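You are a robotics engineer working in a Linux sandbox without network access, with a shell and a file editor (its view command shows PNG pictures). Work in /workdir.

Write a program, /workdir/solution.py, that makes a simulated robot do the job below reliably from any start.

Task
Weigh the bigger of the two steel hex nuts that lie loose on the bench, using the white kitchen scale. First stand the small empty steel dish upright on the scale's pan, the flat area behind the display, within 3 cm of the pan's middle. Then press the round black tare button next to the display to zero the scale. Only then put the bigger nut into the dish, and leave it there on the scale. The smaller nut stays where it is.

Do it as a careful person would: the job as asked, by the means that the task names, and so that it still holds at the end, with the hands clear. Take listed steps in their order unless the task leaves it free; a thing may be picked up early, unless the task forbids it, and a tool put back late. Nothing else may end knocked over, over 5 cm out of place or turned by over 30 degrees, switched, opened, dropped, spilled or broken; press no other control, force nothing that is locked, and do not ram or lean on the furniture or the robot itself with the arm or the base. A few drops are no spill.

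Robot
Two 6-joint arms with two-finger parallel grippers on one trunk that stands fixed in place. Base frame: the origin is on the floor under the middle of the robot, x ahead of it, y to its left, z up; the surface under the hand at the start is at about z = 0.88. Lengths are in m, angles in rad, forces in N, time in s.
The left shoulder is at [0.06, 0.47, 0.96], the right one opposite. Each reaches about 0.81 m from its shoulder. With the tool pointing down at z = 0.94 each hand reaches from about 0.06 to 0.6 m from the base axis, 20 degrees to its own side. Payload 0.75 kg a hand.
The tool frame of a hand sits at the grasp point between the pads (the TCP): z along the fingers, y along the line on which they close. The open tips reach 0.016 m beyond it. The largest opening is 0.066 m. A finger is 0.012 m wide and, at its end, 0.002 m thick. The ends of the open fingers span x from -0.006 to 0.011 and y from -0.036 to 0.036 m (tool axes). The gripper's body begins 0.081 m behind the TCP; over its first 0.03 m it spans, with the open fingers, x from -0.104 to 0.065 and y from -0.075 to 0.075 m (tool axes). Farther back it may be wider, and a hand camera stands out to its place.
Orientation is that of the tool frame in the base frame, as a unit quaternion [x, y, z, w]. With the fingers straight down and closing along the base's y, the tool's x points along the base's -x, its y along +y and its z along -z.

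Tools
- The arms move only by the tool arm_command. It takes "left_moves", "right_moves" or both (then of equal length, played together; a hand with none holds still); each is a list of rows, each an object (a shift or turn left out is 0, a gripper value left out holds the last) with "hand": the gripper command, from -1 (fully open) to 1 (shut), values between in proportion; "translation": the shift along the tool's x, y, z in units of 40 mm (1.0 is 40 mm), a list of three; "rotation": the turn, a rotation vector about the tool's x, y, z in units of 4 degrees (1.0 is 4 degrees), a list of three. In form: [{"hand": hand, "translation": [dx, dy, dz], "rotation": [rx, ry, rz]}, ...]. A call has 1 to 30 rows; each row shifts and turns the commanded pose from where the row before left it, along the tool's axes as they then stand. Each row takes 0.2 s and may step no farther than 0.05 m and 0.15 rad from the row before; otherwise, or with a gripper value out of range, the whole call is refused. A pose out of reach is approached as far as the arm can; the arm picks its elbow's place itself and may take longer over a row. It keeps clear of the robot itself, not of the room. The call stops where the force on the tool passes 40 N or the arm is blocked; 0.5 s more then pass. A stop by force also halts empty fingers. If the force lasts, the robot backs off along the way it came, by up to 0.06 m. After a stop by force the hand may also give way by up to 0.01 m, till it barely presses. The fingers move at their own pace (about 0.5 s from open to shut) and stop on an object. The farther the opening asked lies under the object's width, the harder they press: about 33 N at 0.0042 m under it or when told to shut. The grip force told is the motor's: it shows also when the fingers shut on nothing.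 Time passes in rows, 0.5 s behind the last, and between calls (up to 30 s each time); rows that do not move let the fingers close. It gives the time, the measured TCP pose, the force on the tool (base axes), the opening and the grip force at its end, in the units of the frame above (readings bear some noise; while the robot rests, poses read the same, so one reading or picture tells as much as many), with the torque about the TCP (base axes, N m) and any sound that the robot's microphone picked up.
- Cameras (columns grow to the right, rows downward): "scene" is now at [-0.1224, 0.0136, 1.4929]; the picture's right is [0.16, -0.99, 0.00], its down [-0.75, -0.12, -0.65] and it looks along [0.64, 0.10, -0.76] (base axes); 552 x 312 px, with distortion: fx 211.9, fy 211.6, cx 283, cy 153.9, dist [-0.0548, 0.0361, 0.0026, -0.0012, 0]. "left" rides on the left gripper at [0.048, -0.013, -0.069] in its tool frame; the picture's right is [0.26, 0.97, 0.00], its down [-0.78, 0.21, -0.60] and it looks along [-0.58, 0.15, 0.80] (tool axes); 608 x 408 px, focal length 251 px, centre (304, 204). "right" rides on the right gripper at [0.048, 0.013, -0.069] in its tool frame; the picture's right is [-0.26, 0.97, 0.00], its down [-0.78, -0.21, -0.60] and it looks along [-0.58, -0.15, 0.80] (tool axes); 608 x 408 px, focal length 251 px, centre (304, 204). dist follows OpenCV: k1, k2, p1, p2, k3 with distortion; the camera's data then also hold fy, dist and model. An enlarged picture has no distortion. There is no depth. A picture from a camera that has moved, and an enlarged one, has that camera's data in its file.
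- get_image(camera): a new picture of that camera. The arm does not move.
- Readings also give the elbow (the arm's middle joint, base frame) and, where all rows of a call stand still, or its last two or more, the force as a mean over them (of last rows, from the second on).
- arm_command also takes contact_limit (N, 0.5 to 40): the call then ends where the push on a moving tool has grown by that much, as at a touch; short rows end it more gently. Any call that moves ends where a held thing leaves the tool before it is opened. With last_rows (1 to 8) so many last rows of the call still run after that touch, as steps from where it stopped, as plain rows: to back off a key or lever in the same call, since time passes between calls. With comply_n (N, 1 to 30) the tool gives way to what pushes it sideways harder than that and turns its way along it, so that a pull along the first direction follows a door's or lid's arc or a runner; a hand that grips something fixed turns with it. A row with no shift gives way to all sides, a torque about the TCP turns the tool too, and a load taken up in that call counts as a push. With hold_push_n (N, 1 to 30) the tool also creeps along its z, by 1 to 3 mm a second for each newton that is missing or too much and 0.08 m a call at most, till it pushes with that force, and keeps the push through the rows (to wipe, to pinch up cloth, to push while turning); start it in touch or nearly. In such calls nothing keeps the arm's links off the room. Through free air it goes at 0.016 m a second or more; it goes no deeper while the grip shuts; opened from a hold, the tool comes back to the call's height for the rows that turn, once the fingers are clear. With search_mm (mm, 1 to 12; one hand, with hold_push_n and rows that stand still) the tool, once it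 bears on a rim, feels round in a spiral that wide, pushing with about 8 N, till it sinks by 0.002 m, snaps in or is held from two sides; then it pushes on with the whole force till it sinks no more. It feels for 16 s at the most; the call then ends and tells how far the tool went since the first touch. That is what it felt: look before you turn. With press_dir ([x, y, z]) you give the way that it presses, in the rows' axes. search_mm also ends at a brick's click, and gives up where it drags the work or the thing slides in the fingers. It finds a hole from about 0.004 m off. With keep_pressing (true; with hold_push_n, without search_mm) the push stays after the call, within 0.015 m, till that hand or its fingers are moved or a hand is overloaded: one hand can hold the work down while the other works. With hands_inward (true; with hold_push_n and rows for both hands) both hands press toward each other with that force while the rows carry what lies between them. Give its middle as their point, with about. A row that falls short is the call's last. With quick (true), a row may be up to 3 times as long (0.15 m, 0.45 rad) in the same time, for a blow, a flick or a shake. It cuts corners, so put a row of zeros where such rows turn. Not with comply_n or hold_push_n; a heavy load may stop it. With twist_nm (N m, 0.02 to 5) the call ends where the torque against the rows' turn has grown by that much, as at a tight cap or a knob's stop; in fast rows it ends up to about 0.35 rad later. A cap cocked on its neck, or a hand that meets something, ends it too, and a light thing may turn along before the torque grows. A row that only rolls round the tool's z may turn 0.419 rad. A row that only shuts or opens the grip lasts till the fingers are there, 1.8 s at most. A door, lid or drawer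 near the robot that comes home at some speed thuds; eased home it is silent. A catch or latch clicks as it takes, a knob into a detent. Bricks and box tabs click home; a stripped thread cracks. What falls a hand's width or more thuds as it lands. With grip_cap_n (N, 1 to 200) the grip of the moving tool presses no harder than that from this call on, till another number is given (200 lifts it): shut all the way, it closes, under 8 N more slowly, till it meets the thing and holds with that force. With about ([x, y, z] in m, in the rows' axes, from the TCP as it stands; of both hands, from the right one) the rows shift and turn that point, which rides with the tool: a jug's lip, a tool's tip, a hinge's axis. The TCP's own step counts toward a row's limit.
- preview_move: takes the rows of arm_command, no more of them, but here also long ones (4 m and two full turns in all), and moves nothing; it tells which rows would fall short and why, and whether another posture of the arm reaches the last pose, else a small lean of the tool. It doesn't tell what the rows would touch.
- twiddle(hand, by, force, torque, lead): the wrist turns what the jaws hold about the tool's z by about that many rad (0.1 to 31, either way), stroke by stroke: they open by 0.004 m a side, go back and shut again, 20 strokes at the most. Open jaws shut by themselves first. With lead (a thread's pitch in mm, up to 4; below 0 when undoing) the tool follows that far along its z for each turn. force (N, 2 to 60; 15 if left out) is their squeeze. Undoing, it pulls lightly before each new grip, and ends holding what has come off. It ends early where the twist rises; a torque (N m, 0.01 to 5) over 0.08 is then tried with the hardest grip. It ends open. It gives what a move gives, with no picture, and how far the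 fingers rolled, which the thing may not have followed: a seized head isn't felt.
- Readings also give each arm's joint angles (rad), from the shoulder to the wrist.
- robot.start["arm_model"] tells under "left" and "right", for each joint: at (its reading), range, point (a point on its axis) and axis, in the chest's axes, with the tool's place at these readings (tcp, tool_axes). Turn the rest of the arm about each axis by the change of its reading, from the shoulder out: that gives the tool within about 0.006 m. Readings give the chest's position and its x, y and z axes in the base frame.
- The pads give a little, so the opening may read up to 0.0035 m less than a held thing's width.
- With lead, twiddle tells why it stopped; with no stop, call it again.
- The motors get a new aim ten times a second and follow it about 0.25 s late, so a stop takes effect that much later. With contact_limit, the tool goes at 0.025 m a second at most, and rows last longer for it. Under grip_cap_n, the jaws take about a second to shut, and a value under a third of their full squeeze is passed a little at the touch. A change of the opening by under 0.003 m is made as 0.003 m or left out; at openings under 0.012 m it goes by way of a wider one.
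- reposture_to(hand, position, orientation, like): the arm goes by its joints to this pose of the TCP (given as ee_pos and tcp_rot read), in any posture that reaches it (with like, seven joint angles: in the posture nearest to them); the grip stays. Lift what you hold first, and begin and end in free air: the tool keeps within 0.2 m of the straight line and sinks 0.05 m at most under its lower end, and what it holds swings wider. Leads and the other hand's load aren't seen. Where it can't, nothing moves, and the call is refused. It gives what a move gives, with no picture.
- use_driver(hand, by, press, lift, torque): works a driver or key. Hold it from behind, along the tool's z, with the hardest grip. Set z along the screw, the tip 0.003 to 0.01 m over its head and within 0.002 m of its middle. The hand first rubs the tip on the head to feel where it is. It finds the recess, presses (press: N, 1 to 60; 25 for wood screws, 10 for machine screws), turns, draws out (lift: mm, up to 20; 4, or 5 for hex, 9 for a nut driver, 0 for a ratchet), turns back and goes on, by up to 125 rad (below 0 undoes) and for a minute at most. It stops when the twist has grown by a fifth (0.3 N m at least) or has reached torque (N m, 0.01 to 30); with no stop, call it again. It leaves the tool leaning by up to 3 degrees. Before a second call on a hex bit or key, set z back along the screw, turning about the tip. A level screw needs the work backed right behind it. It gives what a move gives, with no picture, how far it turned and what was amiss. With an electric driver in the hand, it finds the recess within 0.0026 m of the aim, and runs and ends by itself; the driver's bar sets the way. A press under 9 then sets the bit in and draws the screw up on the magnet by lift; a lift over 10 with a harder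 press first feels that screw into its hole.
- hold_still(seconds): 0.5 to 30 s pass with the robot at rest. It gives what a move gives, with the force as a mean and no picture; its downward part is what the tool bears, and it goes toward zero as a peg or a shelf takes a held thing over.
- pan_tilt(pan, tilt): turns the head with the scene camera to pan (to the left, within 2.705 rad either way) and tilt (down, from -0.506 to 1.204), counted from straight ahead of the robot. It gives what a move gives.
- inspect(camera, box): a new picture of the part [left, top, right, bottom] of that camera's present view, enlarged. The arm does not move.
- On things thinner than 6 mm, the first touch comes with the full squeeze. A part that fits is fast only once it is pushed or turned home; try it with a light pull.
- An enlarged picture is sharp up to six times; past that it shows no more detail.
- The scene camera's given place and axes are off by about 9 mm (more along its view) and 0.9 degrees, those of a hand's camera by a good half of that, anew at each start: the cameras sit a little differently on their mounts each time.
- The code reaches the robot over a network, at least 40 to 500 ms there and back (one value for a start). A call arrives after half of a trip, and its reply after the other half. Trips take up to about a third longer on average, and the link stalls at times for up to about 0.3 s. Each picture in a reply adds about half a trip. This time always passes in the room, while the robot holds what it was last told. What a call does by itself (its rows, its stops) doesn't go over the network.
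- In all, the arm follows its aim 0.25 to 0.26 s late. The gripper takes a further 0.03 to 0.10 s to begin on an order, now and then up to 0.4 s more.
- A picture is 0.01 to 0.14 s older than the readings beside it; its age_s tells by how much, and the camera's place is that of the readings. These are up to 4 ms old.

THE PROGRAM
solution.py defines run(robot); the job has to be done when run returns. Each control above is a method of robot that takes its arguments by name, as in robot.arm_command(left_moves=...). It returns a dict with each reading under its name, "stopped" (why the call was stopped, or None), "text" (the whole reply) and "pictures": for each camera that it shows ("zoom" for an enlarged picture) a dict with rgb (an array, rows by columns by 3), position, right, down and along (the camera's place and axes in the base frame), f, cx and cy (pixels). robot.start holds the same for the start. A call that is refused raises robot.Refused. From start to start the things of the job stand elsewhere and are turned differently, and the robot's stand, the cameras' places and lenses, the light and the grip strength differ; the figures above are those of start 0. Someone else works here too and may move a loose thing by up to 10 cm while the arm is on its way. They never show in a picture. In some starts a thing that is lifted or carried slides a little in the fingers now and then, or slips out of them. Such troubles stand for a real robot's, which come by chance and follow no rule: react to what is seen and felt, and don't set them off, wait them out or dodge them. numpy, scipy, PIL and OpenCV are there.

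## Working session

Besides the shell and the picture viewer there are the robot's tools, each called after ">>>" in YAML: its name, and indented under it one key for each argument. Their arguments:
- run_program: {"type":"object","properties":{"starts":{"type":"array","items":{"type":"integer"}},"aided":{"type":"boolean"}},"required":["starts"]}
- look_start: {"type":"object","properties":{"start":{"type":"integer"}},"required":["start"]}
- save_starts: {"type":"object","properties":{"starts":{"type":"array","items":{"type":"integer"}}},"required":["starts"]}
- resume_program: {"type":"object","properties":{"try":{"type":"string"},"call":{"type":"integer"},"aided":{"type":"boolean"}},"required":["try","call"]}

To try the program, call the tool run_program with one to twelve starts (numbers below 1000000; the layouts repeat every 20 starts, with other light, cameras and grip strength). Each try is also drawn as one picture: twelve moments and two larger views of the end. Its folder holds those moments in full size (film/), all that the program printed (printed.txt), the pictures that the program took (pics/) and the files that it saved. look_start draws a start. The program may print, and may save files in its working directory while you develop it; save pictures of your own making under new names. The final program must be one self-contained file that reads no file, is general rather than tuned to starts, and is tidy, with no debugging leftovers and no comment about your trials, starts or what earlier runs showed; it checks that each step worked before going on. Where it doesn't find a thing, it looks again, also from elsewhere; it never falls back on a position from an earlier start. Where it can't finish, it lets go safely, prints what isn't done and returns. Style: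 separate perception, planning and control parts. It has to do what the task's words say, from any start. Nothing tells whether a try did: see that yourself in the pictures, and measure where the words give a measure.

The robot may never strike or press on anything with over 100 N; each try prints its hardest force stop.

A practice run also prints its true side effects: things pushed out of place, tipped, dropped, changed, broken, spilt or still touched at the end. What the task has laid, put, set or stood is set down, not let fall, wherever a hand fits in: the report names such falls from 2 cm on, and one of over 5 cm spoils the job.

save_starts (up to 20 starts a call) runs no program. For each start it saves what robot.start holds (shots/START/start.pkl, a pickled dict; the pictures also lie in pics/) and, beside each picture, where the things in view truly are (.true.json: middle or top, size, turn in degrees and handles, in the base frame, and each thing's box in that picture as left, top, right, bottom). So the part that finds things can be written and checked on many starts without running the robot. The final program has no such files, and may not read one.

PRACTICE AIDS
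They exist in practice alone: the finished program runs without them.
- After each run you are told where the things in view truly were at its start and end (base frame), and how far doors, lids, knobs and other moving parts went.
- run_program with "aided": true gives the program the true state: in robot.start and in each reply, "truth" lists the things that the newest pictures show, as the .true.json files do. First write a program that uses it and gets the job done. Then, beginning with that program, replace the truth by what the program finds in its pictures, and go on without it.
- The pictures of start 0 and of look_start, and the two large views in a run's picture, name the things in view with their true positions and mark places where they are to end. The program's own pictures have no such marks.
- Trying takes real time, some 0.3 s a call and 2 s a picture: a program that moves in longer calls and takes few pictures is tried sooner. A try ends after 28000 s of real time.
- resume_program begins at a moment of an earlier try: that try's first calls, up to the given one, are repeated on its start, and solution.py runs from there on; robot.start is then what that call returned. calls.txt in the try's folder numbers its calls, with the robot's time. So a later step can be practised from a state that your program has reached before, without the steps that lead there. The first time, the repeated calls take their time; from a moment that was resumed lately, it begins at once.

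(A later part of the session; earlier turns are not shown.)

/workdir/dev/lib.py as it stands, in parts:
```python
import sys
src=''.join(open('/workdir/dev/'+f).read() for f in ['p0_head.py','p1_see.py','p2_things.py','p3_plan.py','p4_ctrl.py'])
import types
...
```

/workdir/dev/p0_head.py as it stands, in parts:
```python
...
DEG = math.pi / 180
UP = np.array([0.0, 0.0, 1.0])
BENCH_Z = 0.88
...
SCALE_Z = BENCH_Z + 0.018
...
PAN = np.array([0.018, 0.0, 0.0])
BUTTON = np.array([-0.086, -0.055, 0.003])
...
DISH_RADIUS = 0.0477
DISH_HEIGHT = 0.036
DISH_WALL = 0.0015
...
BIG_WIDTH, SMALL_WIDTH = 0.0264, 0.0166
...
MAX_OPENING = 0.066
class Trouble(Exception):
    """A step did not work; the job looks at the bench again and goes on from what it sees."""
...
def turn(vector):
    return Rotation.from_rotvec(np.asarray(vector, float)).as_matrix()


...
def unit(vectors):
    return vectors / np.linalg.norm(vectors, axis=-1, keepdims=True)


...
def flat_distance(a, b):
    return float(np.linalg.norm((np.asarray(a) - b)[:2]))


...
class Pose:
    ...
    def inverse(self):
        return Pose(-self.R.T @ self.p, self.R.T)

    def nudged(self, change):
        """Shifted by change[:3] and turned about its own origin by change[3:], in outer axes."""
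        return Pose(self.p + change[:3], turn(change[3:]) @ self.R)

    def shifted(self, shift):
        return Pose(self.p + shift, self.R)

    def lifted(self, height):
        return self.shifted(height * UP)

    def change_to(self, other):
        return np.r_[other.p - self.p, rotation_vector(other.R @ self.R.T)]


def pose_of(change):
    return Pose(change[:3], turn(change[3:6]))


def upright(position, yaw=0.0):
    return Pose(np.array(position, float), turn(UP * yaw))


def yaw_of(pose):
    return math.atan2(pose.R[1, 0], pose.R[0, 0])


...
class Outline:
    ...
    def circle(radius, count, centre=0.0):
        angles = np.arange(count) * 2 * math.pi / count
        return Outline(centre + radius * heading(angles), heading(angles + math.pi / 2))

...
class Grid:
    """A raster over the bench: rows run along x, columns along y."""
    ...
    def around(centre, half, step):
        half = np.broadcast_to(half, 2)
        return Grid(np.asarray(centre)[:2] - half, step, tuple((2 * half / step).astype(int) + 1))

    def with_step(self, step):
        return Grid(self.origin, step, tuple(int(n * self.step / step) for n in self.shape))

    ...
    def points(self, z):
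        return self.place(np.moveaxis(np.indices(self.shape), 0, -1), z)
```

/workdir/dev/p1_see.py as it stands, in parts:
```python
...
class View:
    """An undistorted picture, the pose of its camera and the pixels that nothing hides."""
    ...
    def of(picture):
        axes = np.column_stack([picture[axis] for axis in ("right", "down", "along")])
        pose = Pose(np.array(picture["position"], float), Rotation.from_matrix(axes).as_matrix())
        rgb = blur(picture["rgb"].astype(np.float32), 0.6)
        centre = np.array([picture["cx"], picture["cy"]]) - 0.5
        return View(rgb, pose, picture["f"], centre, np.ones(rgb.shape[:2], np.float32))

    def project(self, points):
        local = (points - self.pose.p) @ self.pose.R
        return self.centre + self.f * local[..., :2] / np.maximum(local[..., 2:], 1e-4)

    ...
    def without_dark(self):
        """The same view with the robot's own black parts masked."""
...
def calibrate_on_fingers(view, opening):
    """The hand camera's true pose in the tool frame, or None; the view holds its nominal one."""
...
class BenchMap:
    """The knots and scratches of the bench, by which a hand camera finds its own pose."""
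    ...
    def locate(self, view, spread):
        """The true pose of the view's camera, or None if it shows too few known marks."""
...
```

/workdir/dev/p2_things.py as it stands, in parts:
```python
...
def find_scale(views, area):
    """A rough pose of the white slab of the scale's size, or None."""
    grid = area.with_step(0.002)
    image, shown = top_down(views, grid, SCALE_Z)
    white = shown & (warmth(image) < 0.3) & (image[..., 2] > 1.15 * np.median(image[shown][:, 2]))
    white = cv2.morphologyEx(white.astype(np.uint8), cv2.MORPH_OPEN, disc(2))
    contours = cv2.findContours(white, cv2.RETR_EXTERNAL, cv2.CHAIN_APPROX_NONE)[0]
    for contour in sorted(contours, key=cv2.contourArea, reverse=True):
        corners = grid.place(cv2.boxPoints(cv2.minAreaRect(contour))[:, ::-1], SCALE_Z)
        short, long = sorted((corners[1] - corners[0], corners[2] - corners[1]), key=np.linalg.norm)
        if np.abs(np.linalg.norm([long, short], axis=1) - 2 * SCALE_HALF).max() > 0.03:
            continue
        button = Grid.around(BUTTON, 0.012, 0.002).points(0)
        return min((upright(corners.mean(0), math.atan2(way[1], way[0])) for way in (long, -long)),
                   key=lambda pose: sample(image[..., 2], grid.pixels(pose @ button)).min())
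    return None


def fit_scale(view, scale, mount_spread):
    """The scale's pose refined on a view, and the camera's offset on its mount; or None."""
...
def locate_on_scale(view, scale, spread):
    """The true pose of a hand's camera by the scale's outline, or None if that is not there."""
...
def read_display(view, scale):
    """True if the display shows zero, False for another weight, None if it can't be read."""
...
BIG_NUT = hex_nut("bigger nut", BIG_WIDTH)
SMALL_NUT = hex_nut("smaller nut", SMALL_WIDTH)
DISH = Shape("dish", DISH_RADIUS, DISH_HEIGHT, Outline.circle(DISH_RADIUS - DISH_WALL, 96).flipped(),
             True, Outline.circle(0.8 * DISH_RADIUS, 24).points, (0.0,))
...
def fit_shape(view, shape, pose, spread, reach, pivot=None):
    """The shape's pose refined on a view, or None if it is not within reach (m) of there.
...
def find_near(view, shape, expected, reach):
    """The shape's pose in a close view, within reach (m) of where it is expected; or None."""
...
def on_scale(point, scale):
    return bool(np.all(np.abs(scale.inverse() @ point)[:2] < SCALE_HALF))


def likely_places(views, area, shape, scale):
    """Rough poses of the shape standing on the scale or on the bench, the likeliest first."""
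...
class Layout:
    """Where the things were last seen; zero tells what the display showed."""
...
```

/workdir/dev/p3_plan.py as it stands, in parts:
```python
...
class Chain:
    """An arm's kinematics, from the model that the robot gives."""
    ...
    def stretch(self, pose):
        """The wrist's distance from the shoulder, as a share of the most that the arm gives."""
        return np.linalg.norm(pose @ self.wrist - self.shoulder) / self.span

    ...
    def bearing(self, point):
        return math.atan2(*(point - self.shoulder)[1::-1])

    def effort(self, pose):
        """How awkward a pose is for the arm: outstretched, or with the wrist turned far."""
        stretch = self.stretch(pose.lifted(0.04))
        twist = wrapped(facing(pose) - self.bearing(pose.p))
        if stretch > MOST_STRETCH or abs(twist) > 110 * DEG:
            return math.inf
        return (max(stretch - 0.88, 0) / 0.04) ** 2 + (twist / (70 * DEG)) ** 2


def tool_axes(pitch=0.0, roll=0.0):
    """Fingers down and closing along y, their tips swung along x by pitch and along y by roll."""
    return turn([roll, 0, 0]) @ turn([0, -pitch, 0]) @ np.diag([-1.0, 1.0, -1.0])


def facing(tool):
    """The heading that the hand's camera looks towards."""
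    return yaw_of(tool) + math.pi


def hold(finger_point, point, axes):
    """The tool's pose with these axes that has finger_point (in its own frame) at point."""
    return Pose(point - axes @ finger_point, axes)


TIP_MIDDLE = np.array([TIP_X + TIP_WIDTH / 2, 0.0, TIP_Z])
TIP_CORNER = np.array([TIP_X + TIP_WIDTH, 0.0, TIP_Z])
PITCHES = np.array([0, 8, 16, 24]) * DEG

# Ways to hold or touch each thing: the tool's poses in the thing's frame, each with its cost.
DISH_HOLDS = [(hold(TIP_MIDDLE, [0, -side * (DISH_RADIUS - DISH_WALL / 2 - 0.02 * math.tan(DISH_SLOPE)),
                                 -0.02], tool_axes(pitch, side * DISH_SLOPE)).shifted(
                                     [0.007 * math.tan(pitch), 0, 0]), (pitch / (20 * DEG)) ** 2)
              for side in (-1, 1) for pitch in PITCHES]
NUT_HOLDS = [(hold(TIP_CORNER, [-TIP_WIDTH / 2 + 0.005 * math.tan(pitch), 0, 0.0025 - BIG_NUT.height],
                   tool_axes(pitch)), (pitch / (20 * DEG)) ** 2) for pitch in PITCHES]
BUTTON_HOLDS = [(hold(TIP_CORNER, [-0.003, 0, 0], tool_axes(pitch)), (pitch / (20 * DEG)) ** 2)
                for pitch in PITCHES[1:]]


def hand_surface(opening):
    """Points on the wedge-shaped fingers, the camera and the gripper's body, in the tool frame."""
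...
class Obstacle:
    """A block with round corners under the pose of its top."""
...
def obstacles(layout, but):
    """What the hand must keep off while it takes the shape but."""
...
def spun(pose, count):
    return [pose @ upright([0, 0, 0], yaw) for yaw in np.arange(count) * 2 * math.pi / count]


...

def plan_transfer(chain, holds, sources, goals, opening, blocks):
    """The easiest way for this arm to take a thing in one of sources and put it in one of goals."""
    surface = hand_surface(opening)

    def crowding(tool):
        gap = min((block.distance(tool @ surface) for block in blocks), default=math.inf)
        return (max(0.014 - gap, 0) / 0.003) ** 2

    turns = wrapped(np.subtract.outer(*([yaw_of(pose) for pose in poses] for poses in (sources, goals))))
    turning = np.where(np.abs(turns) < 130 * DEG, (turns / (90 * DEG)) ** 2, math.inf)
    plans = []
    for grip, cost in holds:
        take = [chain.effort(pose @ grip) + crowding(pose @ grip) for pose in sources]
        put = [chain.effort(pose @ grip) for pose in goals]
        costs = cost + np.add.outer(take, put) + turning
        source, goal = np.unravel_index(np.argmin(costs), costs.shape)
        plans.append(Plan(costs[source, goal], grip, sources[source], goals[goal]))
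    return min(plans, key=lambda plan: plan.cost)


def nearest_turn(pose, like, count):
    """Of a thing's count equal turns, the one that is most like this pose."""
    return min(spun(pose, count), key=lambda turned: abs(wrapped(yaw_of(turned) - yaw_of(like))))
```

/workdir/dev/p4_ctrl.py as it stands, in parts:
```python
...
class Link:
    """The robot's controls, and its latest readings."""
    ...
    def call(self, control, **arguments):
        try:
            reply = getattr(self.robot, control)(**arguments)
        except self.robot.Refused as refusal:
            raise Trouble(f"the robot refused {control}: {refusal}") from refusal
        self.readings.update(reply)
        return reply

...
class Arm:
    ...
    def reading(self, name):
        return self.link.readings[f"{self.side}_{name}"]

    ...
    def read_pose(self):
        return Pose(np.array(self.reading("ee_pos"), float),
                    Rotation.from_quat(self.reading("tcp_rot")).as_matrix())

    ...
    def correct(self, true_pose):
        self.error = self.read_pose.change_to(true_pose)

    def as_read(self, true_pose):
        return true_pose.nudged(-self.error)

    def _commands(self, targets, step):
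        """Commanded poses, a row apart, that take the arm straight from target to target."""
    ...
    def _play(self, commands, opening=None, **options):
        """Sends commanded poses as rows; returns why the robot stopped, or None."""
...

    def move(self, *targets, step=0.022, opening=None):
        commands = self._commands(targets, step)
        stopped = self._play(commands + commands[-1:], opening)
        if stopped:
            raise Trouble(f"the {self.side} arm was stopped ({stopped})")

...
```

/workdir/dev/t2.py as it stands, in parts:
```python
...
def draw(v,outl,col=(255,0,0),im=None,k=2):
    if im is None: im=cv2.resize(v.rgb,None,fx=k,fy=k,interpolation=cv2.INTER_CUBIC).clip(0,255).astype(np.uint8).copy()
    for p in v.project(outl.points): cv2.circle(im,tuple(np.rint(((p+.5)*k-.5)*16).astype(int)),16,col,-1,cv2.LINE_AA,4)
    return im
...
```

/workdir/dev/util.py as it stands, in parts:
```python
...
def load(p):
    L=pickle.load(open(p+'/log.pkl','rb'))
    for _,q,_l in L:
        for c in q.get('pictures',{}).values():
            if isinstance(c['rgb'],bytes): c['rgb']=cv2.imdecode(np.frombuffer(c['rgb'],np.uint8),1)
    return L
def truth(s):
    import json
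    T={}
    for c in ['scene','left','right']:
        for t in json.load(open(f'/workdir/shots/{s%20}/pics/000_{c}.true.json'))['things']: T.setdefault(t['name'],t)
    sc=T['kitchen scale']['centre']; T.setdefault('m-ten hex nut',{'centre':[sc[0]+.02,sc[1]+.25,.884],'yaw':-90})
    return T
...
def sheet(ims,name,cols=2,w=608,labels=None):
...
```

```bash
cd /workdir/dev; python - <<'E'
s=open('p3_plan.py').read()
s=s.replace("PITCHES = np.array([0, 8, 16, 24]) * DEG","PITCHES = np.array([0, 8, 16, 24, 32]) * DEG")
s=s.replace("stretch = self.stretch(pose.lifted(0.04))","stretch = self.stretch(pose.lifted(0.05))")
s=s.replace("def plan_transfer(chain, holds,","def plan_transfer(effort, holds,").replace("chain.effort(pose @ grip)","effort(pose @ grip)")
open('p3_plan.py','w').write(s)
s=open('p2_things.py').read()
s=s.replace("(image[..., 2] > 1.15 * np.median(image[shown][:, 2]))","(image[..., 2] > 0.72 * np.percentile(image[shown][:, 2], 97))")
open('p2_things.py','w').write(s)
s=open('p4_ctrl.py').read()
a=s.index("    def move(self, *targets")
s=s[:a]+'''    def effort(self, pose):
        return self.chain.effort(self.as_read(pose))

    def within_reach(self, pose):
        return self.chain.within_reach(self.as_read(pose)).nudged(self.error)

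    def move(self, *targets, step=0.022, opening=None):
        commands = self._commands(targets, step)
        stopped = self._play(commands + commands[-1:], opening)
        note('move', self.side, targets[-1].p.round(4), 'miss', (targets[-1].change_to(self.pose) * np.repeat([1000, 1 / DEG], 3)).round(1), 'F', self.reading('force'), 'w', self.opening, round(self.chain.stretch(self.read_pose), 3), stopped) #DEV
        if stopped:
            raise Trouble(f"the {self.side} arm was stopped ({stopped})")

    def settle(self, target, within=0.001):
        """Moves to target and corrects what the move left over."""
        self.move(target, step=0.008)
        for _ in range(3):
            if np.linalg.norm(self.pose.p - target.p) > within:
                self.move(target)

    def grip(self, opening):
        self._play([(self.commanded, self.slack)] * 2, opening)
        note('grip', opening, self.opening, self.reading('grasp_force')) #DEV

    def feel(self, target, force):
        """Creeps towards target; True if it met something that pushed back with that force."""
        stopped = self._play(self._commands([target], 0.002), contact_limit=force)
        note('feel', target.p.round(4), 'miss', (target.change_to(self.pose) * np.repeat([1000, 1 / DEG], 3)).round(1), 'F', self.reading('force'), stopped) #DEV
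        return stopped is not None

    def push_down(self, force):
        """Creeps straight down till it presses with that force."""
        before = self.pose #DEV
        self._play([(self.commanded, self.slack)] * 6, hold_push_n=force,
                   press_dir=(-UP @ self.commanded.R).round(4).tolist())
        note('push', (before.change_to(self.pose) * np.repeat([1000, 1 / DEG], 3)).round(1), self.link.readings['text']) #DEV
        self.commanded, self.slack = self.read_pose, np.zeros(6)


class Hand(Arm):
    """An arm with its camera, which tells where the hand truly is."""

    def __init__(self, link, side):
        super().__init__(link, side)
        self.home = Pose(np.array([0.33, 0.34 if side == "left" else -0.34, BENCH_Z + 0.27]), tool_axes())
        self.mount = self._calibrated(link.readings["pictures"][side])
        self.fixed_at = None
        self.taken_at = None

    def _calibrated(self, picture):
        view = View.of(picture)
        return calibrate_on_fingers(replace(view, pose=self.read_pose.inverse() @ view.pose), self.opening)

    @property
    def doubt(self):
        """How far the believed pose may be shifted and turned; it grows with the way from a fix."""
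        way = 1.0
        if self.fixed_at:
            change = self.fixed_at.change_to(self.read_pose)
            way = min(np.linalg.norm(change[:3]) / 0.5 + np.linalg.norm(change[3:]) / 2, 1.0)
        return np.repeat([0.002 + 0.014 * way, (0.6 + 3.4 * way) * DEG], 3)

    def _fix(self, view, camera):
        before = self.pose #DEV
        self.correct(camera @ self.mount.inverse())
        note('fix', (before.change_to(self.pose) * np.repeat([1000, 1 / DEG], 3)).round(1)) #DEV
        self.fixed_at = self.read_pose
        return replace(view, pose=camera)

    def look(self, bench):
        """The hand's view; where it shows enough of the bench, the believed pose is corrected."""
        picture = self.link.picture(self.side)
        self.mount = self.mount or self._calibrated(picture)
        if not self.mount:
            raise Trouble(f"the {self.side} camera does not show the fingertips")
        view = replace(View.of(picture), pose=self.pose @ self.mount).without_dark()
        camera = bench.locate(view, self.doubt)
        return self._fix(view, camera) if camera else view

    def look_at_scale(self, bench, scale):
        """The hand's view, with the believed pose corrected on the scale itself."""
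        view = self.look(bench)
        camera = locate_on_scale(view, scale, self.doubt)
        if not camera:
            raise Trouble("the scale is no longer where it was")
        return self._fix(view, camera)

    def carry(self, grip, *places):
        """Takes the held thing in straight lines through these poses of it."""
        here, targets = self.pose @ grip.inverse(), []
        for place in places:
            change = here.change_to(place)
            count = math.ceil(np.linalg.norm(change[3:]) / (20 * DEG))
            targets += [here.nudged(change * k / count) @ grip for k in range(1, count)] + [place @ grip]
            here = place
        self.move(*targets, step=0.015)

    def set_down(self, target, opening):
        """Lowers the held thing till it rests, at about the tool's pose target, and lets go."""
        for _ in range(3):
            if not self.feel(target.lifted(-0.004), 5) or self.pose.p[2] < target.p[2] + 0.002:
                break
        self.grip(opening)
        self.taken_at = None

    def withdraw(self):
        """Puts back what the hand may still hold, rises and goes home."""
        if self.taken_at:
            self.move(self.taken_at.lifted(max(self.pose.p[2] - self.taken_at.p[2], 0.01)), step=0.012)
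            self.set_down(self.taken_at, self.opening + 0.012)
        if self.pose.p[2] < BENCH_Z + 0.1:
            self.move(self.within_reach(self.pose.lifted(0.05)), step=0.012)
        if np.linalg.norm(self.pose.p - self.home.p) > 0.03:
            self.move(self.home, step=0.03, opening=MAX_OPENING)


class Head:
    """The scene camera, which looks at parts of the bench in enlarged pictures."""
    TILT = 0.9

    def __init__(self, link):
        self.link = link
        self.mount = pose_of(np.zeros(6))
        self.pan = self.whole = None

    def aim(self, pan):
        if pan != self.pan:
            self.link.call("pan_tilt", pan=pan, tilt=self.TILT)
            self.pan, self.whole = pan, View.of(self.link.picture("scene"))

    def zoom(self, centre, half):
        corners = Grid.around(centre, half, 1.99 * half).points(centre[2]).reshape(-1, 3)
        pixels = replace(self.whole, pose=self.whole.pose @ self.mount).project(corners)
        size = np.array(self.whole.rgb.shape[1::-1])
        box = np.r_[np.clip(pixels.min(0), 0, size - 20), np.clip(pixels.max(0), 20, size)]
        view = View.of(self.link.picture("scene", box))
        return replace(view, pose=view.pose @ self.mount)
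'''
open('p4_ctrl.py','w').write(s)
E
cat > p5_job.py <<'E'


# ===================================================================================== the job

class Watch:
    """Finds the things: with the head first and, where that fails, with the hands from above."""
    AREA = Grid.around([0.39, 0.0], [0.24, 0.55], 0.001)
    TILES = [np.array([0.39, y, BENCH_Z]) for y in (0.03, 0.35, -0.32)]
    MOUNT_DOUBT = np.array([0.005, 0.005, 0.02] + [0.6 * DEG] * 3)

    def __init__(self, head, hands):
        self.head, self.hands = head, hands
        self.bench = None
        self.scale = None

    def _tiles(self):
        return [self.head.zoom(centre, 0.22) for centre in self.TILES]

    def _sight_scale(self):
        """Finds the scale; returns a close view of it and views of the whole bench."""
        for pan in (0.0, 0.35, -0.35):
            self.head.aim(pan)
            tiles = self._tiles()
            for rough in filter(None, (find_scale(tiles, self.AREA), self.scale)):
                view = self.head.zoom(rough.p, 0.12)
                fitted = fit_scale(view, rough, self.MOUNT_DOUBT * (1e-3 if self.bench else 1))
                if fitted:
                    self.scale, offset = fitted
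                    self.head.mount = self.head.mount @ offset
                    return [replace(view, pose=view.pose @ offset) for view in [view] + tiles]
        raise Trouble("the scale is not to be seen")

    def _confirmed(self, shape, views, closer):
        spread = [0.003, 0.003, 0.001, 0.1 * DEG, 0.1 * DEG, 10 * DEG]
        for rough in likely_places(views, self.AREA, shape, self.scale):
            pose = fit_shape(closer(rough.p), shape, rough, spread, 0.002)
            if pose:
                return pose
        return None

    def _search_from_above(self, shape):
        for hand in self.hands:
            spots = [self.scale @ PAN + [-0.06, 0, 0]] + [
                np.array([x, 0.8 * hand.home.p[1], SCALE_Z]) for x in (0.36, 0.2)]
            for spot in spots:
                axes = turn(UP * hand.chain.bearing(spot) / 2) @ tool_axes(8 * DEG)
                hand.move(hand.within_reach(Pose(spot + 0.13 * UP, axes)), step=0.03)
                view = hand.look(self.bench)
                pose = self._confirmed(shape, [view], lambda _: view)
                if pose:
                    hand.withdraw()
                    return pose
            hand.withdraw()
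        raise Trouble(f"the {shape.name} is not to be seen")

    def _sight(self, shape, views):
        return (self._confirmed(shape, views, lambda point: self.head.zoom(point, 0.08))
                or self._search_from_above(shape))

    def survey(self):
        views = self._sight_scale()
        if not self.bench:
            self.bench = BenchMap(views, self.AREA.with_step(0.0015))
            for hand in self.hands:
                hand.look(self.bench)
        zero = read_display(views[0], self.scale)
        dish, nut = self._sight(DISH, views), self._sight(BIG_NUT, views)
        others = [pose for pose in likely_places(views, self.AREA, SMALL_NUT, self.scale)
                  if flat_distance(pose.p, nut.p) > BIG_NUT.radius]
        return Layout(self.scale, zero, dish, nut, next(iter(others), None))


class Job:
    MOST_STEPS = 14
    PUSHES = (5, 10, 18, 28)

    def __init__(self, robot):
        link = Link(robot)
        self.hands = [Hand(link, side) for side in ("left", "right")]
        self.watch = Watch(Head(link), self.hands)
        self.presses = 0
        self.tared = False
        self.open_steps = ["dish on the pan", "tare", "nut in the dish"]

    def _plan(self, holds, sources, goals, opening, blocks):
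        plans = [(plan_transfer(hand.effort, holds, sources, goals, opening, blocks), hand)
                 for hand in self.hands]
        plan, hand = min(plans, key=lambda pair: pair[0].cost)
        note('plan', hand.side, round(plan.cost, 2), 'yaws', round(yaw_of(plan.source) / DEG), round(yaw_of(plan.goal) / DEG), 'z', plan.grip.R[:, 2].round(2)) #DEV
        if plan.cost == math.inf:
            raise Trouble("neither arm reaches")
        return plan, hand

    def _take(self, hand, shape, plan, turns, opening, heights):
        """Closes in on the thing, looking again at each height, and grips it."""
        source = plan.source
        for height in heights:
            hand.move(hand.within_reach((source @ plan.grip).lifted(height)), opening=opening)
            seen = find_near(hand.look(self.watch.bench), shape, source, 0.02)
            if not seen or flat_distance(seen.p, source.p) > 0.015:
                raise Trouble(f"the {shape.name} is no longer where it was")
            source = nearest_turn(seen, source, turns)
            note('seen', source.p.round(4), round(yaw_of(source) / DEG, 1)) #DEV
        tool = source @ plan.grip
        hand.settle(tool.lifted(heights[-1] - 0.004), 0.002)
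        hand.settle(tool)
        if np.linalg.norm(hand.pose.p - tool.p) > 0.004:
            raise Trouble(f"the fingers did not get round the {shape.name}")
        hand.grip(0.0)
        hand.taken_at = hand.pose
        return source

    def _dish_grip(self, hand, view, grip):
        """The tool's pose in the dish's frame as the view shows it, for the dish may slide."""
        pads = hand.pose @ upright(TIP_MIDDLE * [1, 1, 0.4])
        spread = [0.003, 0.001, 0.005, 3 * DEG, 8 * DEG, 3 * DEG]
        for reach in (0.004, 0.01):
            rim = fit_shape(view, DISH, hand.pose @ grip.inverse(), spread, reach, pads)
            if rim:
                return rim.inverse() @ hand.pose
        raise Trouble("the dish is not in the fingers")

    def place_dish(self, layout):
        opening, clearance = 0.028, 0.018
        goals = spun(layout.scale @ upright(PAN + DISH_HEIGHT * UP), 24)
        plan, hand = self._plan(DISH_HOLDS, spun(layout.dish, 24), goals, opening, obstacles(layout, DISH))
        source = self._take(hand, DISH, plan, 24, opening, (0.09, 0.035))
        above = plan.goal.lifted(clearance)
        hand.carry(plan.grip, source.lifted(above.p[2] - source.p[2]))
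        grip = self._dish_grip(hand, hand.look(self.watch.bench), plan.grip)
        hand.carry(grip, above)
        grip = self._dish_grip(hand, hand.look_at_scale(self.watch.bench, layout.scale), grip)
        hand.carry(grip, plan.goal.lifted(0.008))
        hand.set_down(plan.goal @ grip, 0.022)

    def press_tare(self, layout):
        places = spun(layout.scale @ upright(BUTTON), 24)
        plan, hand = self._plan(BUTTON_HOLDS, places, places, 0.0, [Obstacle(layout.dish, np.zeros(2), DISH_RADIUS)])
        tool = plan.source @ plan.grip
        for height, opening in ((0.08, MAX_OPENING), (0.025, 0.0)):
            hand.move(hand.within_reach(tool.lifted(height)), opening=opening)
            hand.look_at_scale(self.watch.bench, layout.scale)
        hand.settle(tool.lifted(0.003))
        hand.push_down(self.PUSHES[min(self.presses, len(self.PUSHES) - 1)])
        self.presses += 1

    def place_nut(self, layout):
        opening = BIG_WIDTH + 0.016
        floor = layout.dish.p + (DISH_WALL + BIG_NUT.height - DISH_HEIGHT) * UP
        plan, hand = self._plan(NUT_HOLDS, spun(layout.nut, 6), spun(upright(floor), 24), opening,
                                obstacles(layout, BIG_NUT))
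        source = self._take(hand, BIG_NUT, plan, 6, opening, (0.08, 0.025))
        self._check_nut(hand)
        low, high = 0.014, DISH_HEIGHT + 0.008
        away = (source.p - floor) * [1, 1, 0]
        gate = plan.goal.shifted(unit(away) * min(np.linalg.norm(away), 0.09))
        hand.carry(plan.grip, source.lifted(floor[2] + low - source.p[2]), gate.lifted(low))
        self._check_nut(hand)
        hand.look(self.watch.bench)
        hand.carry(plan.grip, gate.lifted(high).shifted(-0.015 * unit(away)), plan.goal.lifted(high))
        self._check_nut(hand)
        rim = find_near(hand.look(self.watch.bench), DISH, layout.dish, 0.02)
        if not rim:
            raise Trouble("the dish is no longer where it was")
        fingers = (plan.goal @ plan.grip).R[:, 2]
        goal = plan.goal.shifted(rim.p - layout.dish.p + 0.02 * fingers * [1, 1, 0])
        hand.carry(plan.grip, goal.lifted(high - 0.004), goal.lifted(0.008))
        hand.set_down(goal @ plan.grip, BIG_WIDTH + 0.008)

    @staticmethod
    def _check_nut(hand):
        if not BIG_WIDTH - 0.005 < hand.opening < 2 * BIG_NUT.radius + 0.002:
            hand.taken_at = hand.taken_at if hand.opening > 0.008 else None
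            raise Trouble("the nut is not in the fingers")

    def step(self):
        """Looks at the bench and does the first step that is open; True if there is none."""
        layout = self.watch.survey()
        note('LAYOUT', 'scale', layout.scale.p.round(4), 'zero', layout.zero, 'dish', layout.dish.p.round(4), round(layout.dish_offset, 4), 'nut', layout.nut.p.round(4), 'small', layout.small_nut and layout.small_nut.p.round(3)) #DEV
        if layout.dish_offset > (0.026 if self.tared else 0.02):
            if not on_scale(layout.nut.p, layout.scale):
                self.presses, self.tared = 0, False
            self.open_steps = ["dish on the pan", "tare", "nut in the dish"]
            self.place_dish(layout)
            return False
        self.tared = self.tared or bool(self.presses and layout.zero)
        if not self.tared:
            self.open_steps = ["tare", "nut in the dish"]
            self.press_tare(layout)
        elif not layout.nut_in_dish:
            self.open_steps = ["nut in the dish"]
            self.place_nut(layout)
        else:
            self.open_steps = []
        return not self.open_steps

    def clear_hands(self):
        for hand in self.hands:
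            for _ in range(3):
                try:
                    hand.withdraw()
                    break
                except Trouble as trouble:
                    print(f"While withdrawing: {trouble}.")

    def run(self):
        self.clear_hands()
        for _ in range(self.MOST_STEPS):
            try:
                if self.step():
                    print("Done: the bigger nut lies in the dish on the tared scale.")
                    return
            except Trouble as trouble:
                print(f"Looking again: {trouble}.")
                note('TROUBLE', trouble) #DEV
            self.clear_hands()
        print("Not done:", ", ".join(self.open_steps))


def run(robot):
    Job(robot).run()
E
cat > wrap.py <<'E'

# ---- development wrapper
import pickle as _pickle, os as _os
_notes=[]; _rec=None
def note(*a,draw=None):
    n=len(_rec.log)-1 if _rec else 0
    t=_rec.last.get('time_s',0) if _rec else 0
    _notes.append(f'[{n} {t:.0f}s] '+' '.join(str(x) for x in a))
    if draw and _rec:
        _rec.log[-1][1].setdefault('draw',[]).append(draw[0].project(draw[1].points))
class _Rec:
    def __init__(s,r): s._r=r; s.start=r.start; s.Refused=r.Refused; s.log=[('start',r.start,r.start)]; s.last=r.start; s.tag=''
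    def __getattr__(s,n):
        f=getattr(s._r,n)
        def g(**k):
            r=f(**k)
            if 'left_ee_pos' in r: s.last=r
            q={a:b for a,b in r.items()}; q['args']=k; q['call']=n
            s.log.append((s.tag or n,q,{a:b for a,b in s.last.items() if a not in('text','pictures','truth','arm_model')})); return r
        return g
_run=run
def run(robot):
    global _rec
    _rec=r=_Rec(robot); np.set_printoptions(suppress=True,precision=4,linewidth=200)
    try: _run(r)
    finally:
        open('notes.txt','w').write('\n'.join(_notes)+'\n')
        for _,q,_l in r.log:
            for p in q.get('pictures',{}).values():
                if isinstance(p['rgb'],np.ndarray) and q is not robot.start: p['rgb']=cv2.imencode('.png',p['rgb'])[1].tobytes()
        _pickle.dump(r.log,open('log.pkl','wb'))
E
cat > build.sh <<'E'
#!/bin/bash
cd /workdir/dev
if [ "$1" = final ]; then cat p0_head.py p1_see.py p2_things.py p3_plan.py p4_ctrl.py p5_job.py | grep -v '#DEV' > ../solution.py
else cat p0_head.py p1_see.py p2_things.py p3_plan.py p4_ctrl.py p5_job.py $1 wrap.py > ../solution.py; fi
python -c "import sys; sys.path.insert(0,'/workdir'); sys.dont_write_bytecode=True; import solution" && wc -l ../solution.py
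E
chmod +x build.sh; ./build.sh
sed -i "s/'p4_ctrl.py'\])/'p4_ctrl.py','p5_job.py'])+'\\\\nVERB=[0]\\\\ndef note(*a,draw=None):\\\\n    if VERB[0]: print(*a)\\\\n'/" lib.py; head -3 lib.py
python - <<'E'
import sys; sys.path.insert(0,'/workdir/dev')
from lib import *
import time
S=pickle.load(open('/workdir/shots/0/start.pkl','rb'))
C={s:Chain(S['arm_model'][s],S['chest position']) for s in('left','right')}
for s in range(20):
    T=truth(s); sc=upright(np.array(T['kitchen scale']['centre'])+[0,0,.009])
    d=upright(np.array(T['grit dish']['centre'])+[0,0,.018]); n=upright(np.array(T['m-sixteen hex nut']['centre'])+[0,0,.007],(T['m-sixteen hex nut']['yaw']+30)*DEG); sm=upright(np.array(T['m-ten hex nut']['centre'])+[0,0,.004])
    lay=Layout(sc,True,d,n,sm); t=time.time(); out=[]
    def best(*a):
        P=[(plan_transfer(C[h].effort,*a),h) for h in C]; p,h=min(P,key=lambda x:x[0].cost)
        z=p.grip.R[:,2]; return f"{h[0]} c{p.cost:.1f} y{yaw_of(p.source)/DEG:.0f}>{yaw_of(p.goal)/DEG:.0f} p{np.arcsin(z[0])/DEG:.0f} r{np.sign(z[1]):.0f} s{C[h].stretch(p.goal@p.grip):.2f} |"
    out.append(best(DISH_HOLDS,spun(d,24),spun(sc@upright(PAN+DISH_HEIGHT*UP),24),.028,obstacles(lay,DISH)))
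    lay.dish=sc@upright(PAN+DISH_HEIGHT*UP); pl=spun(sc@upright(BUTTON),24)
    out.append(best(BUTTON_HOLDS,pl,pl,0,[Obstacle(lay.dish,np.zeros(2),DISH_RADIUS)]))
    out.append(best(NUT_HOLDS,spun(n,6),spun(sc@upright(PAN+.014*UP),24),.042,obstacles(lay,BIG_NUT)))
    print(s,sc.p[:2],*out,round(time.time()-t,2))
E
```

```text
1312 ../solution.py
import sys
src=''.join(open('/workdir/dev/'+f).read() for f in ['p0_head.py','p1_see.py','p2_things.py','p3_plan.py','p4_ctrl.py','p5_job.py'])+'\nVERB=[0]\ndef note(*a,draw=None):\n    if VERB[0]: print(*a)\n'
import types
0 [0.39 0.01] r c1.1 y30>15 p16 r1 s0.86 | r c0.2 y60>60 p8 r0 s0.81 | l c2.5 y26>-30 p24 r0 s0.86 | 0.05
1 [0.34 0.06] r c1.6 y30>15 p16 r1 s0.88 | r c0.2 y75>75 p8 r0 s0.85 | l c0.2 y-57>-60 p8 r0 s0.84 | 0.05
2 [0.34 0.06] r c1.6 y30>15 p16 r1 s0.88 | r c0.2 y75>75 p8 r0 s0.85 | l c0.2 y-37>-45 p8 r0 s0.84 | 0.05
3 [0.34 0.06] r c1.6 y30>15 p16 r1 s0.88 | r c0.2 y75>75 p8 r0 s0.85 | l c1.0 y-99>-75 p8 r0 s0.84 | 0.05
4 [0.39 0.11] l c4.6 y-90>-60 p32 r1 s0.67 | l c0.2 y-60>-60 p8 r0 s0.80 | l c0.8 y-32>-45 p16 r0 s0.78 | 0.05
5 [0.44 0.01] r c2.1 y30>15 p24 r1 s0.88 | r c0.2 y60>60 p8 r0 s0.86 | l c2.6 y-34>-45 p32 r0 s0.86 | 0.05
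6 [0.39 0.06] r c2.8 y45>15 p24 r1 s0.89 | l c0.5 y-60>-60 p8 r0 s0.87 | l c0.8 y-70>-60 p16 r0 s0.84 | 0.05
7 [0.39 0.06] r c2.7 y30>15 p24 r1 s0.89 | l c0.5 y-60>-60 p8 r0 s0.87 | l c0.7 y-34>-45 p16 r0 s0.84 | 0.05
8 [0.34 0.01] r c0.5 y30>15 p8 r1 s0.85 | r c0.2 y60>60 p8 r0 s0.78 | l c0.7 y-45>-60 p16 r0 s0.86 | 0.05
9 [0.39 0.06] r c2.7 y30>15 p24 r1 s0.89 | l c0.5 y-60>-60 p8 r0 s0.87 | l c0.7 y-31>-45 p16 r0 s0.84 | 0.05
10 [0.34 0.06] r c1.6 y30>15 p16 r1 s0.88 | r c0.2 y75>75 p8 r0 s0.85 | l c0.7 y11>-30 p8 r0 s0.84 | 0.05
11 [ 0.39 -0.04] r c0.4 y15>15 p8 r1 s0.85 | r c0.2 y60>60 p8 r0 s0.75 | l c3.0 y-18>-45 p32 r0 s0.87 | 0.05
12 [0.39 0.11] l c2.9 y-30>-45 p32 r-1 s0.70 | l c0.2 y-60>-60 p8 r0 s0.80 | l c0.3 y-67>-60 p8 r0 s0.83 | 0.05
13 [0.34 0.06] r c1.6 y30>15 p16 r1 s0.88 | r c0.2 y75>75 p8 r0 s0.85 | l c0.2 y-35>-45 p8 r0 s0.84 | 0.05
14 [0.39 0.06] r c2.7 y30>15 p24 r1 s0.89 | l c0.5 y-60>-60 p8 r0 s0.87 | l c0.7 y-43>-45 p16 r0 s0.84 | 0.05
15 [0.44 0.01] r c2.1 y30>15 p24 r1 s0.88 | r c0.2 y60>60 p8 r0 s0.86 | l c3.3 y-32>-45 p24 r0 s0.90 | 0.05
16 [0.39 0.11] r c5.9 y45>30 p32 r1 s0.93 | l c0.2 y-60>-60 p8 r0 s0.80 | l c0.2 y-49>-45 p8 r0 s0.83 | 0.05
17 [0.39 0.11] l c5.8 y-30>-45 p32 r-1 s0.70 | l c0.2 y-60>-60 p8 r0 s0.80 | l c0.4 y-42>-45 p8 r0 s0.83 | 0.05
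18 [0.39 0.06] r c2.7 y30>15 p24 r1 s0.89 | l c0.5 y-60>-60 p8 r0 s0.87 | l c0.8 y-8>-30 p16 r0 s0.84 | 0.05
19 [0.39 0.06] r c2.7 y30>15 p24 r1 s0.89 | l c0.5 y-60>-60 p8 r0 s0.87 | l c0.7 y-61>-60 p16 r0 s0.84 | 0.05
```

>>> run_program:
  starts: [0]

```text
start 0: the program ran to its end; ended at 472 s after 336 calls; force stops 0; side effects: none; picture: runs/011_start0/film.png
truly, at the start (base frame, m): grit dish middle [0.406, -0.219, 0.898], turned 94.0 degrees; kitchen scale pan top [0.408, 0.01, 0.898], turned -90.0 degrees; kitchen scale tare button middle [0.304, -0.045, 0.899], slid to -0.0 (shut 0.0, open 0.002); m-sixteen hex nut middle [0.437, 0.3, 0.886], turned -4.0 degrees; kitchen scale middle [0.39, 0.01, 0.889], turned -90.0 degrees; right wire nail middle [0.56, 0.105, 0.926], slid to 0.0 (shut 0.0, open 0.016); left wire nail middle [0.56, 0.175, 0.926], slid to 0.0 (shut 0.0, open 0.016); plywood feeder base middle [0.57, -0.26, 0.886], turned -87.0 degrees; nailed rail middle [0.56, 0.14, 0.897], turned -90.0 degrees; right wood screw middle [0.56, 0.27, 0.925], slid to -0.0 (shut 0.0, open 0.018); mesh vent frame middle [0.595, -0.06, 0.889], turned -92.0 degrees; screwed cleat middle [0.56, 0.31, 0.897], turned -90.0 degrees; beech peg middle [0.64, 0.14, 0.926], slid to 0.0 (shut 0.0, open 0.014); beech makers plaque middle [0.56, -0.42, 0.887], turned -93.0 degrees; pegged joint middle [0.64, 0.14, 0.9], turned -90.0 degrees
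truly, at the end (base frame, m): grit dish middle [0.414, 0.121, 0.909], turned 110.0 degrees; kitchen scale pan top [0.408, 0.01, 0.898], turned -90.0 degrees; m-sixteen hex nut middle [0.426, 0.302, 0.886], turned -5.0 degrees; m-ten hex nut middle [0.41, 0.26, 0.884], turned -90.0 degrees; right wood screw middle [0.56, 0.27, 0.925], slid to -0.0 (shut 0.0, open 0.018); screwed cleat middle [0.56, 0.31, 0.897], turned -90.0 degrees; beech makers plaque middle [0.56, -0.42, 0.887], turned -93.0 degrees; plywood feeder base middle [0.57, -0.26, 0.886], turned -87.0 degrees; nailed rail middle [0.56, 0.14, 0.897], turned -90.0 degrees; old batten middle [0.635, 0.31, 0.897], turned -90.0 degrees; rough spare door middle [0.585, 0.51, 0.886], turned -88.0 degrees; rough ramp board middle [0.38, -0.67, 0.889], turned 0.0 degrees; kitchen scale middle [0.39, 0.01, 0.889], turned -90.0 degrees; beech peg middle [0.64, 0.14, 0.926], slid to 0.0 (shut 0.0, open 0.014); glue gun switch middle [0.704, -0.31, 0.921], turned to -0.0 degrees (shut 0.0, open 60.0)
truly, parts that move: kitchen scale tare button slides from 0 (shut) to 2 (open) mm: -0 at the start, -0 to 2 on the way, -0 at the end; right wire nail slides from 0 (shut) to 16 (open) mm: 0 at the start, 0 to 0 on the way, 0 at the end; left wire nail slides from 0 (shut) to 16 (open) mm: 0 at the start, 0 to 0 on the way, 0 at the end; right wood screw slides from 0 (shut) to 18 (open) mm: -0 at the start, -0 to -0 on the way, -0 at the end; beech peg slides from 0 (shut) to 14 (open) mm: 0 at the start, 0 to 0 on the way, 0 at the end; left wood screw slides from 0 (shut) to 18 (open) mm: -0 at the start, -0 to -0 on the way, -0 at the end; glue gun switch turns from 0 (shut) to 60 (open) degrees: -0 at the start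, -0 to -0 on the way, -0 at the end; top right bench drawer slides from 0 (shut) to 421 (open) mm: 0 at the start, 0 to 0 on the way, 0 at the end
Looking again: the dish is not in the fingers.
Looking again: the dish is not in the fingers.
Looking again: the dish is not in the fingers.
Looking again: the dish is not in the fingers.
Looking again: the scale is no longer where it was.
Looking again: the dish is not in the fingers.
Looking again: the dish is not in the fingers.
Looking again: the dish is no longer where it was.
Looking again: the dish is not to be seen.
Looking again: the dish is not to be seen.
Looking again: the dish is not to be seen.
Looking again: the dish is not to be seen.
Not done: nut in the dish
```

```bash
cd /workdir/dev; cat > show.py <<'E'
# usage: show.py run [call numbers...]  -> a.png
from util import *
import sys
L=load('../runs/'+sys.argv[1]); ims=[];lab=[]
for n in map(int,sys.argv[2:]):
    q=L[n][1]; im=list(q['pictures'].values())[0]['rgb'].copy()
    for px,col in zip(q.get('draw',[]),[(255,0,0),(0,0,255),(0,200,0)]*5):
        for p in px:
            if abs(p).max()<2000: cv2.circle(im,tuple(np.rint(p*16).astype(int)),14,col,-1,cv2.LINE_AA,4)
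    ims.append(im); lab.append(n)
sheet(ims,'a',2 if len(ims)<5 else 3,608 if len(ims)<5 else 480,lab)
E
head -45 ../runs/011_start0/notes.txt | cut -c1-230
```

```text
[1 3s] move left [0.33 0.34 1.15] miss [ 0.3  0.9 -0.9 -0.5  0.2  0.2] F [11.3, -6.5, 5.6] w 0.066 0.811 None
[2 5s] move right [ 0.33 -0.34  1.15] miss [ 1.7 -2.  -2.   0.5  0.7 -0.1] F [0.9, 2.6, -8.5] w 0.066 0.811 None
[8 6s] fit_scale 1.0 1.0
[9 6s] locate 92 104 [1.3 0.9 0.5] [0.13 0.21 0.05] [ 0.6  0.1 -0.1  0.7  0.  -0.6] True
[9 6s] fix [ 9.1  4.1 -1.1  3.   0.1 -2.4]
[10 6s] locate 96 99 [1.1 0.8 0.4] [0.11 0.19 0.04] [ 0.5 -0.2  0.1 -0.4 -0.2  1. ] True
[10 6s] fix [ 9.6 -2.6  2.5 -1.5 -0.6  4.1]
[10 6s] likely dish [(0.9, array([ 0.412, -0.221,  0.916])), (0.59, array([ 0.384, -0.208,  0.916])), (0.43, array([0.292, 0.313, 0.916]))]
[11 6s] fit dish 1.0 0.85 True [-0.6  1.  -0.1] [-0.   0.   2.2]
[11 6s] likely bigger nut [(0.88, array([0.442, 0.299, 0.893])), (0.42, array([0.408, 0.256, 0.893])), (0.39, array([0.3  , 0.01 , 0.911]))]
[12 6s] fit bigger nut 1.0 1.0 True [0.5 0.3 0. ] [-0.  0. -4.]
[12 6s] likely smaller nut [(0.85, array([0.415, 0.26 , 0.888])), (0.61, array([ 0.305, -0.045,  0.906])), (0.5, array([ 0.419, -0.244,  0.888]))]
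[12 6s] LAYOUT scale [0.395  0.0098 0.898 ] zero True dish [ 0.4118 -0.2199  0.9159] inf nut [0.4423 0.2995 0.8932] small [0.415 0.26  0.888]
[12 6s] plan right 1.05 yaws 62 90 z [ 0.28 -0.21 -0.94]
[13 15s] move right [ 0.3727 -0.1954  1.0015] miss [-4.8  3.6  3.2  0.  -0.6  0.9] F [2.4, 0.3, 8.2] w 0.0281 0.68 None
[14 15s] locate 28 34 [0.8 0.8 0.7] [0.15 0.22 0.11] [-0.1  0.4  0.  -0.2 -0.2  0.1] True
[14 15s] fix [-1.5  5.2  0.2 -0.9 -0.6  0.5]
[14 15s] fit dish 0.68 1.0 True [0.4 0.  0.4] [ 0.   0.1 -0. ]
[14 15s] seen [ 0.411  -0.2204  0.9163] 62.2
[15 17s] move right [ 0.3719 -0.196   0.9469] miss [ 1.9 -0.7 -0.5  0.2  0.  -0.5] F [0.4, 1.7, 6.8] w 0.0281 0.631 None
[16 17s] locate 12 15 [0.5 0.5 0.7] [0.17 0.22 0.11] [-0.2 -0.2 -0.3  0.4 -0.1  0.2] True
[16 17s] fix [-0.8 -0.2 -0.6  0.4 -0.1  0.2]
[16 17s] fit dish 0.83 0.7 True [0.2 1.  1.3] [0.  0.1 0. ]
[16 17s] seen [ 0.4109 -0.2207  0.9176] 62.2
[17 18s] move right [ 0.3718 -0.1963  0.9442] miss [-0.8  1.   0.6 -0.2 -0.1  0.2] F [-8.5, -10.6, -3.1] w 0.0281 0.633 None
[18 20s] move right [ 0.3718 -0.1963  0.9132] miss [ 0.7 -0.5 -1.1  0.1  0.2 -0.1] F [1.5, 1.9, 7.6] w 0.0281 0.611 None
[19 21s] move right [ 0.3718 -0.1963  0.9132] miss [-1.   0.4 -1.1 -0.3  0.1 -0.1] F [5.8, 4.2, -3.0] w 0.0281 0.612 None
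[20 22s] move right [ 0.3718 -0.1963  0.9132] miss [ 0.3 -0.7 -1.7  0.1  0.2 -0. ] F [8.8, 10.5, 0.2] w 0.0281 0.61 None
[21 24s] move right [ 0.3718 -0.1963  0.9132] miss [-0.4  0.6 -0.5 -0.1  0.  -0. ] F [0.5, -1.4, -9.4] w 0.0281 0.612 None
[22 25s] grip 0.0 0.0037 33.1
[23 26s] move right [ 0.3718 -0.1963  0.9476] miss [ 0.5 -1.1 -1.5 -0.3  0.3 -0.1] F [0.6, 0.6, -10.8] w 0.0037 0.636 None
[24 26s] fit dish 0.5 0.54 True [-0.4  0.3  2. ] [ 0.4  1.1 -0.7]
[24 26s] fit dish 0.5 0.79 True [-0.5  0.2  2.9] [ 0.8  1.4 -1. ]
[25 31s] move right [0.3668 0.0118 0.9504] miss [-0.8  0.3  2.5  0.4 -0.3  0.3] F [-10.2, -19.4, -4.7] w 0.0037 0.859 None
[26 31s] on_scale 0.39 0.53 [ 1.1 -2.2  2.9] [ 0.4   0.68 -0.04]
[26 31s] fix [ 0.6 -1.9  3.   0.4  0.7 -0. ]
[26 31s] fit dish 0.5 0.52 True [ 0.2  0.1 -0.5] [-0.   0.1  0.2]
[26 31s] fit dish 0.51 0.49 True [ 0.2 -0.1 -1.8] [-0.9 -1.4  0.7]
[26 31s] TROUBLE the dish is not in the fingers
[27 36s] move right [ 0.3718 -0.1959  0.9559] miss [-1.1 -0.2 -2.8  0.1  0.3 -0.4] F [10.9, 12.2, 0.0] w 0.0036 0.638 None
[28 37s] feel [ 0.3718 -0.1959  0.9092] miss [-0.1 -1.2 43.2 -0.  -0.  -0.4] F [0.4, -0.9, -2.0] stopped in row 3 (right hand): the force on the tool changed by as much as was asked; the commanded pose now lies on the row's line, 
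[29 38s] feel [ 0.3718 -0.1959  0.9092] miss [-0.8 -2.5 42.4 -0.3  0.3 -0.4] F [-2.4, -1.2, -2.8] stopped in row 2 (right hand): the force on the tool changed by as much as was asked; the commanded pose now lies on the row's line,
[30 40s] feel [ 0.3718 -0.1959  0.9092] miss [-3.8 -5.5 38.8 -1.3  1.1 -0.7] F [-7.6, -4.8, -6.6] stopped in row 3 (right hand): the force on the tool changed by as much as was asked; the commanded pose now lies on the row's line,
[31 41s] grip 0.0156 0.0156 0.1
[32 43s] move right [ 0.3677 -0.2018  0.9998] miss [ 1.8  1.9 -4.9 -0.4  0.3  0. ] F [-0.5, 1.9, -9.6] w 0.0156 0.681 None
```

```bash
cd /workdir/dev; python show.py 011_start0 14 16 24 26
```

```text
(no output)
```

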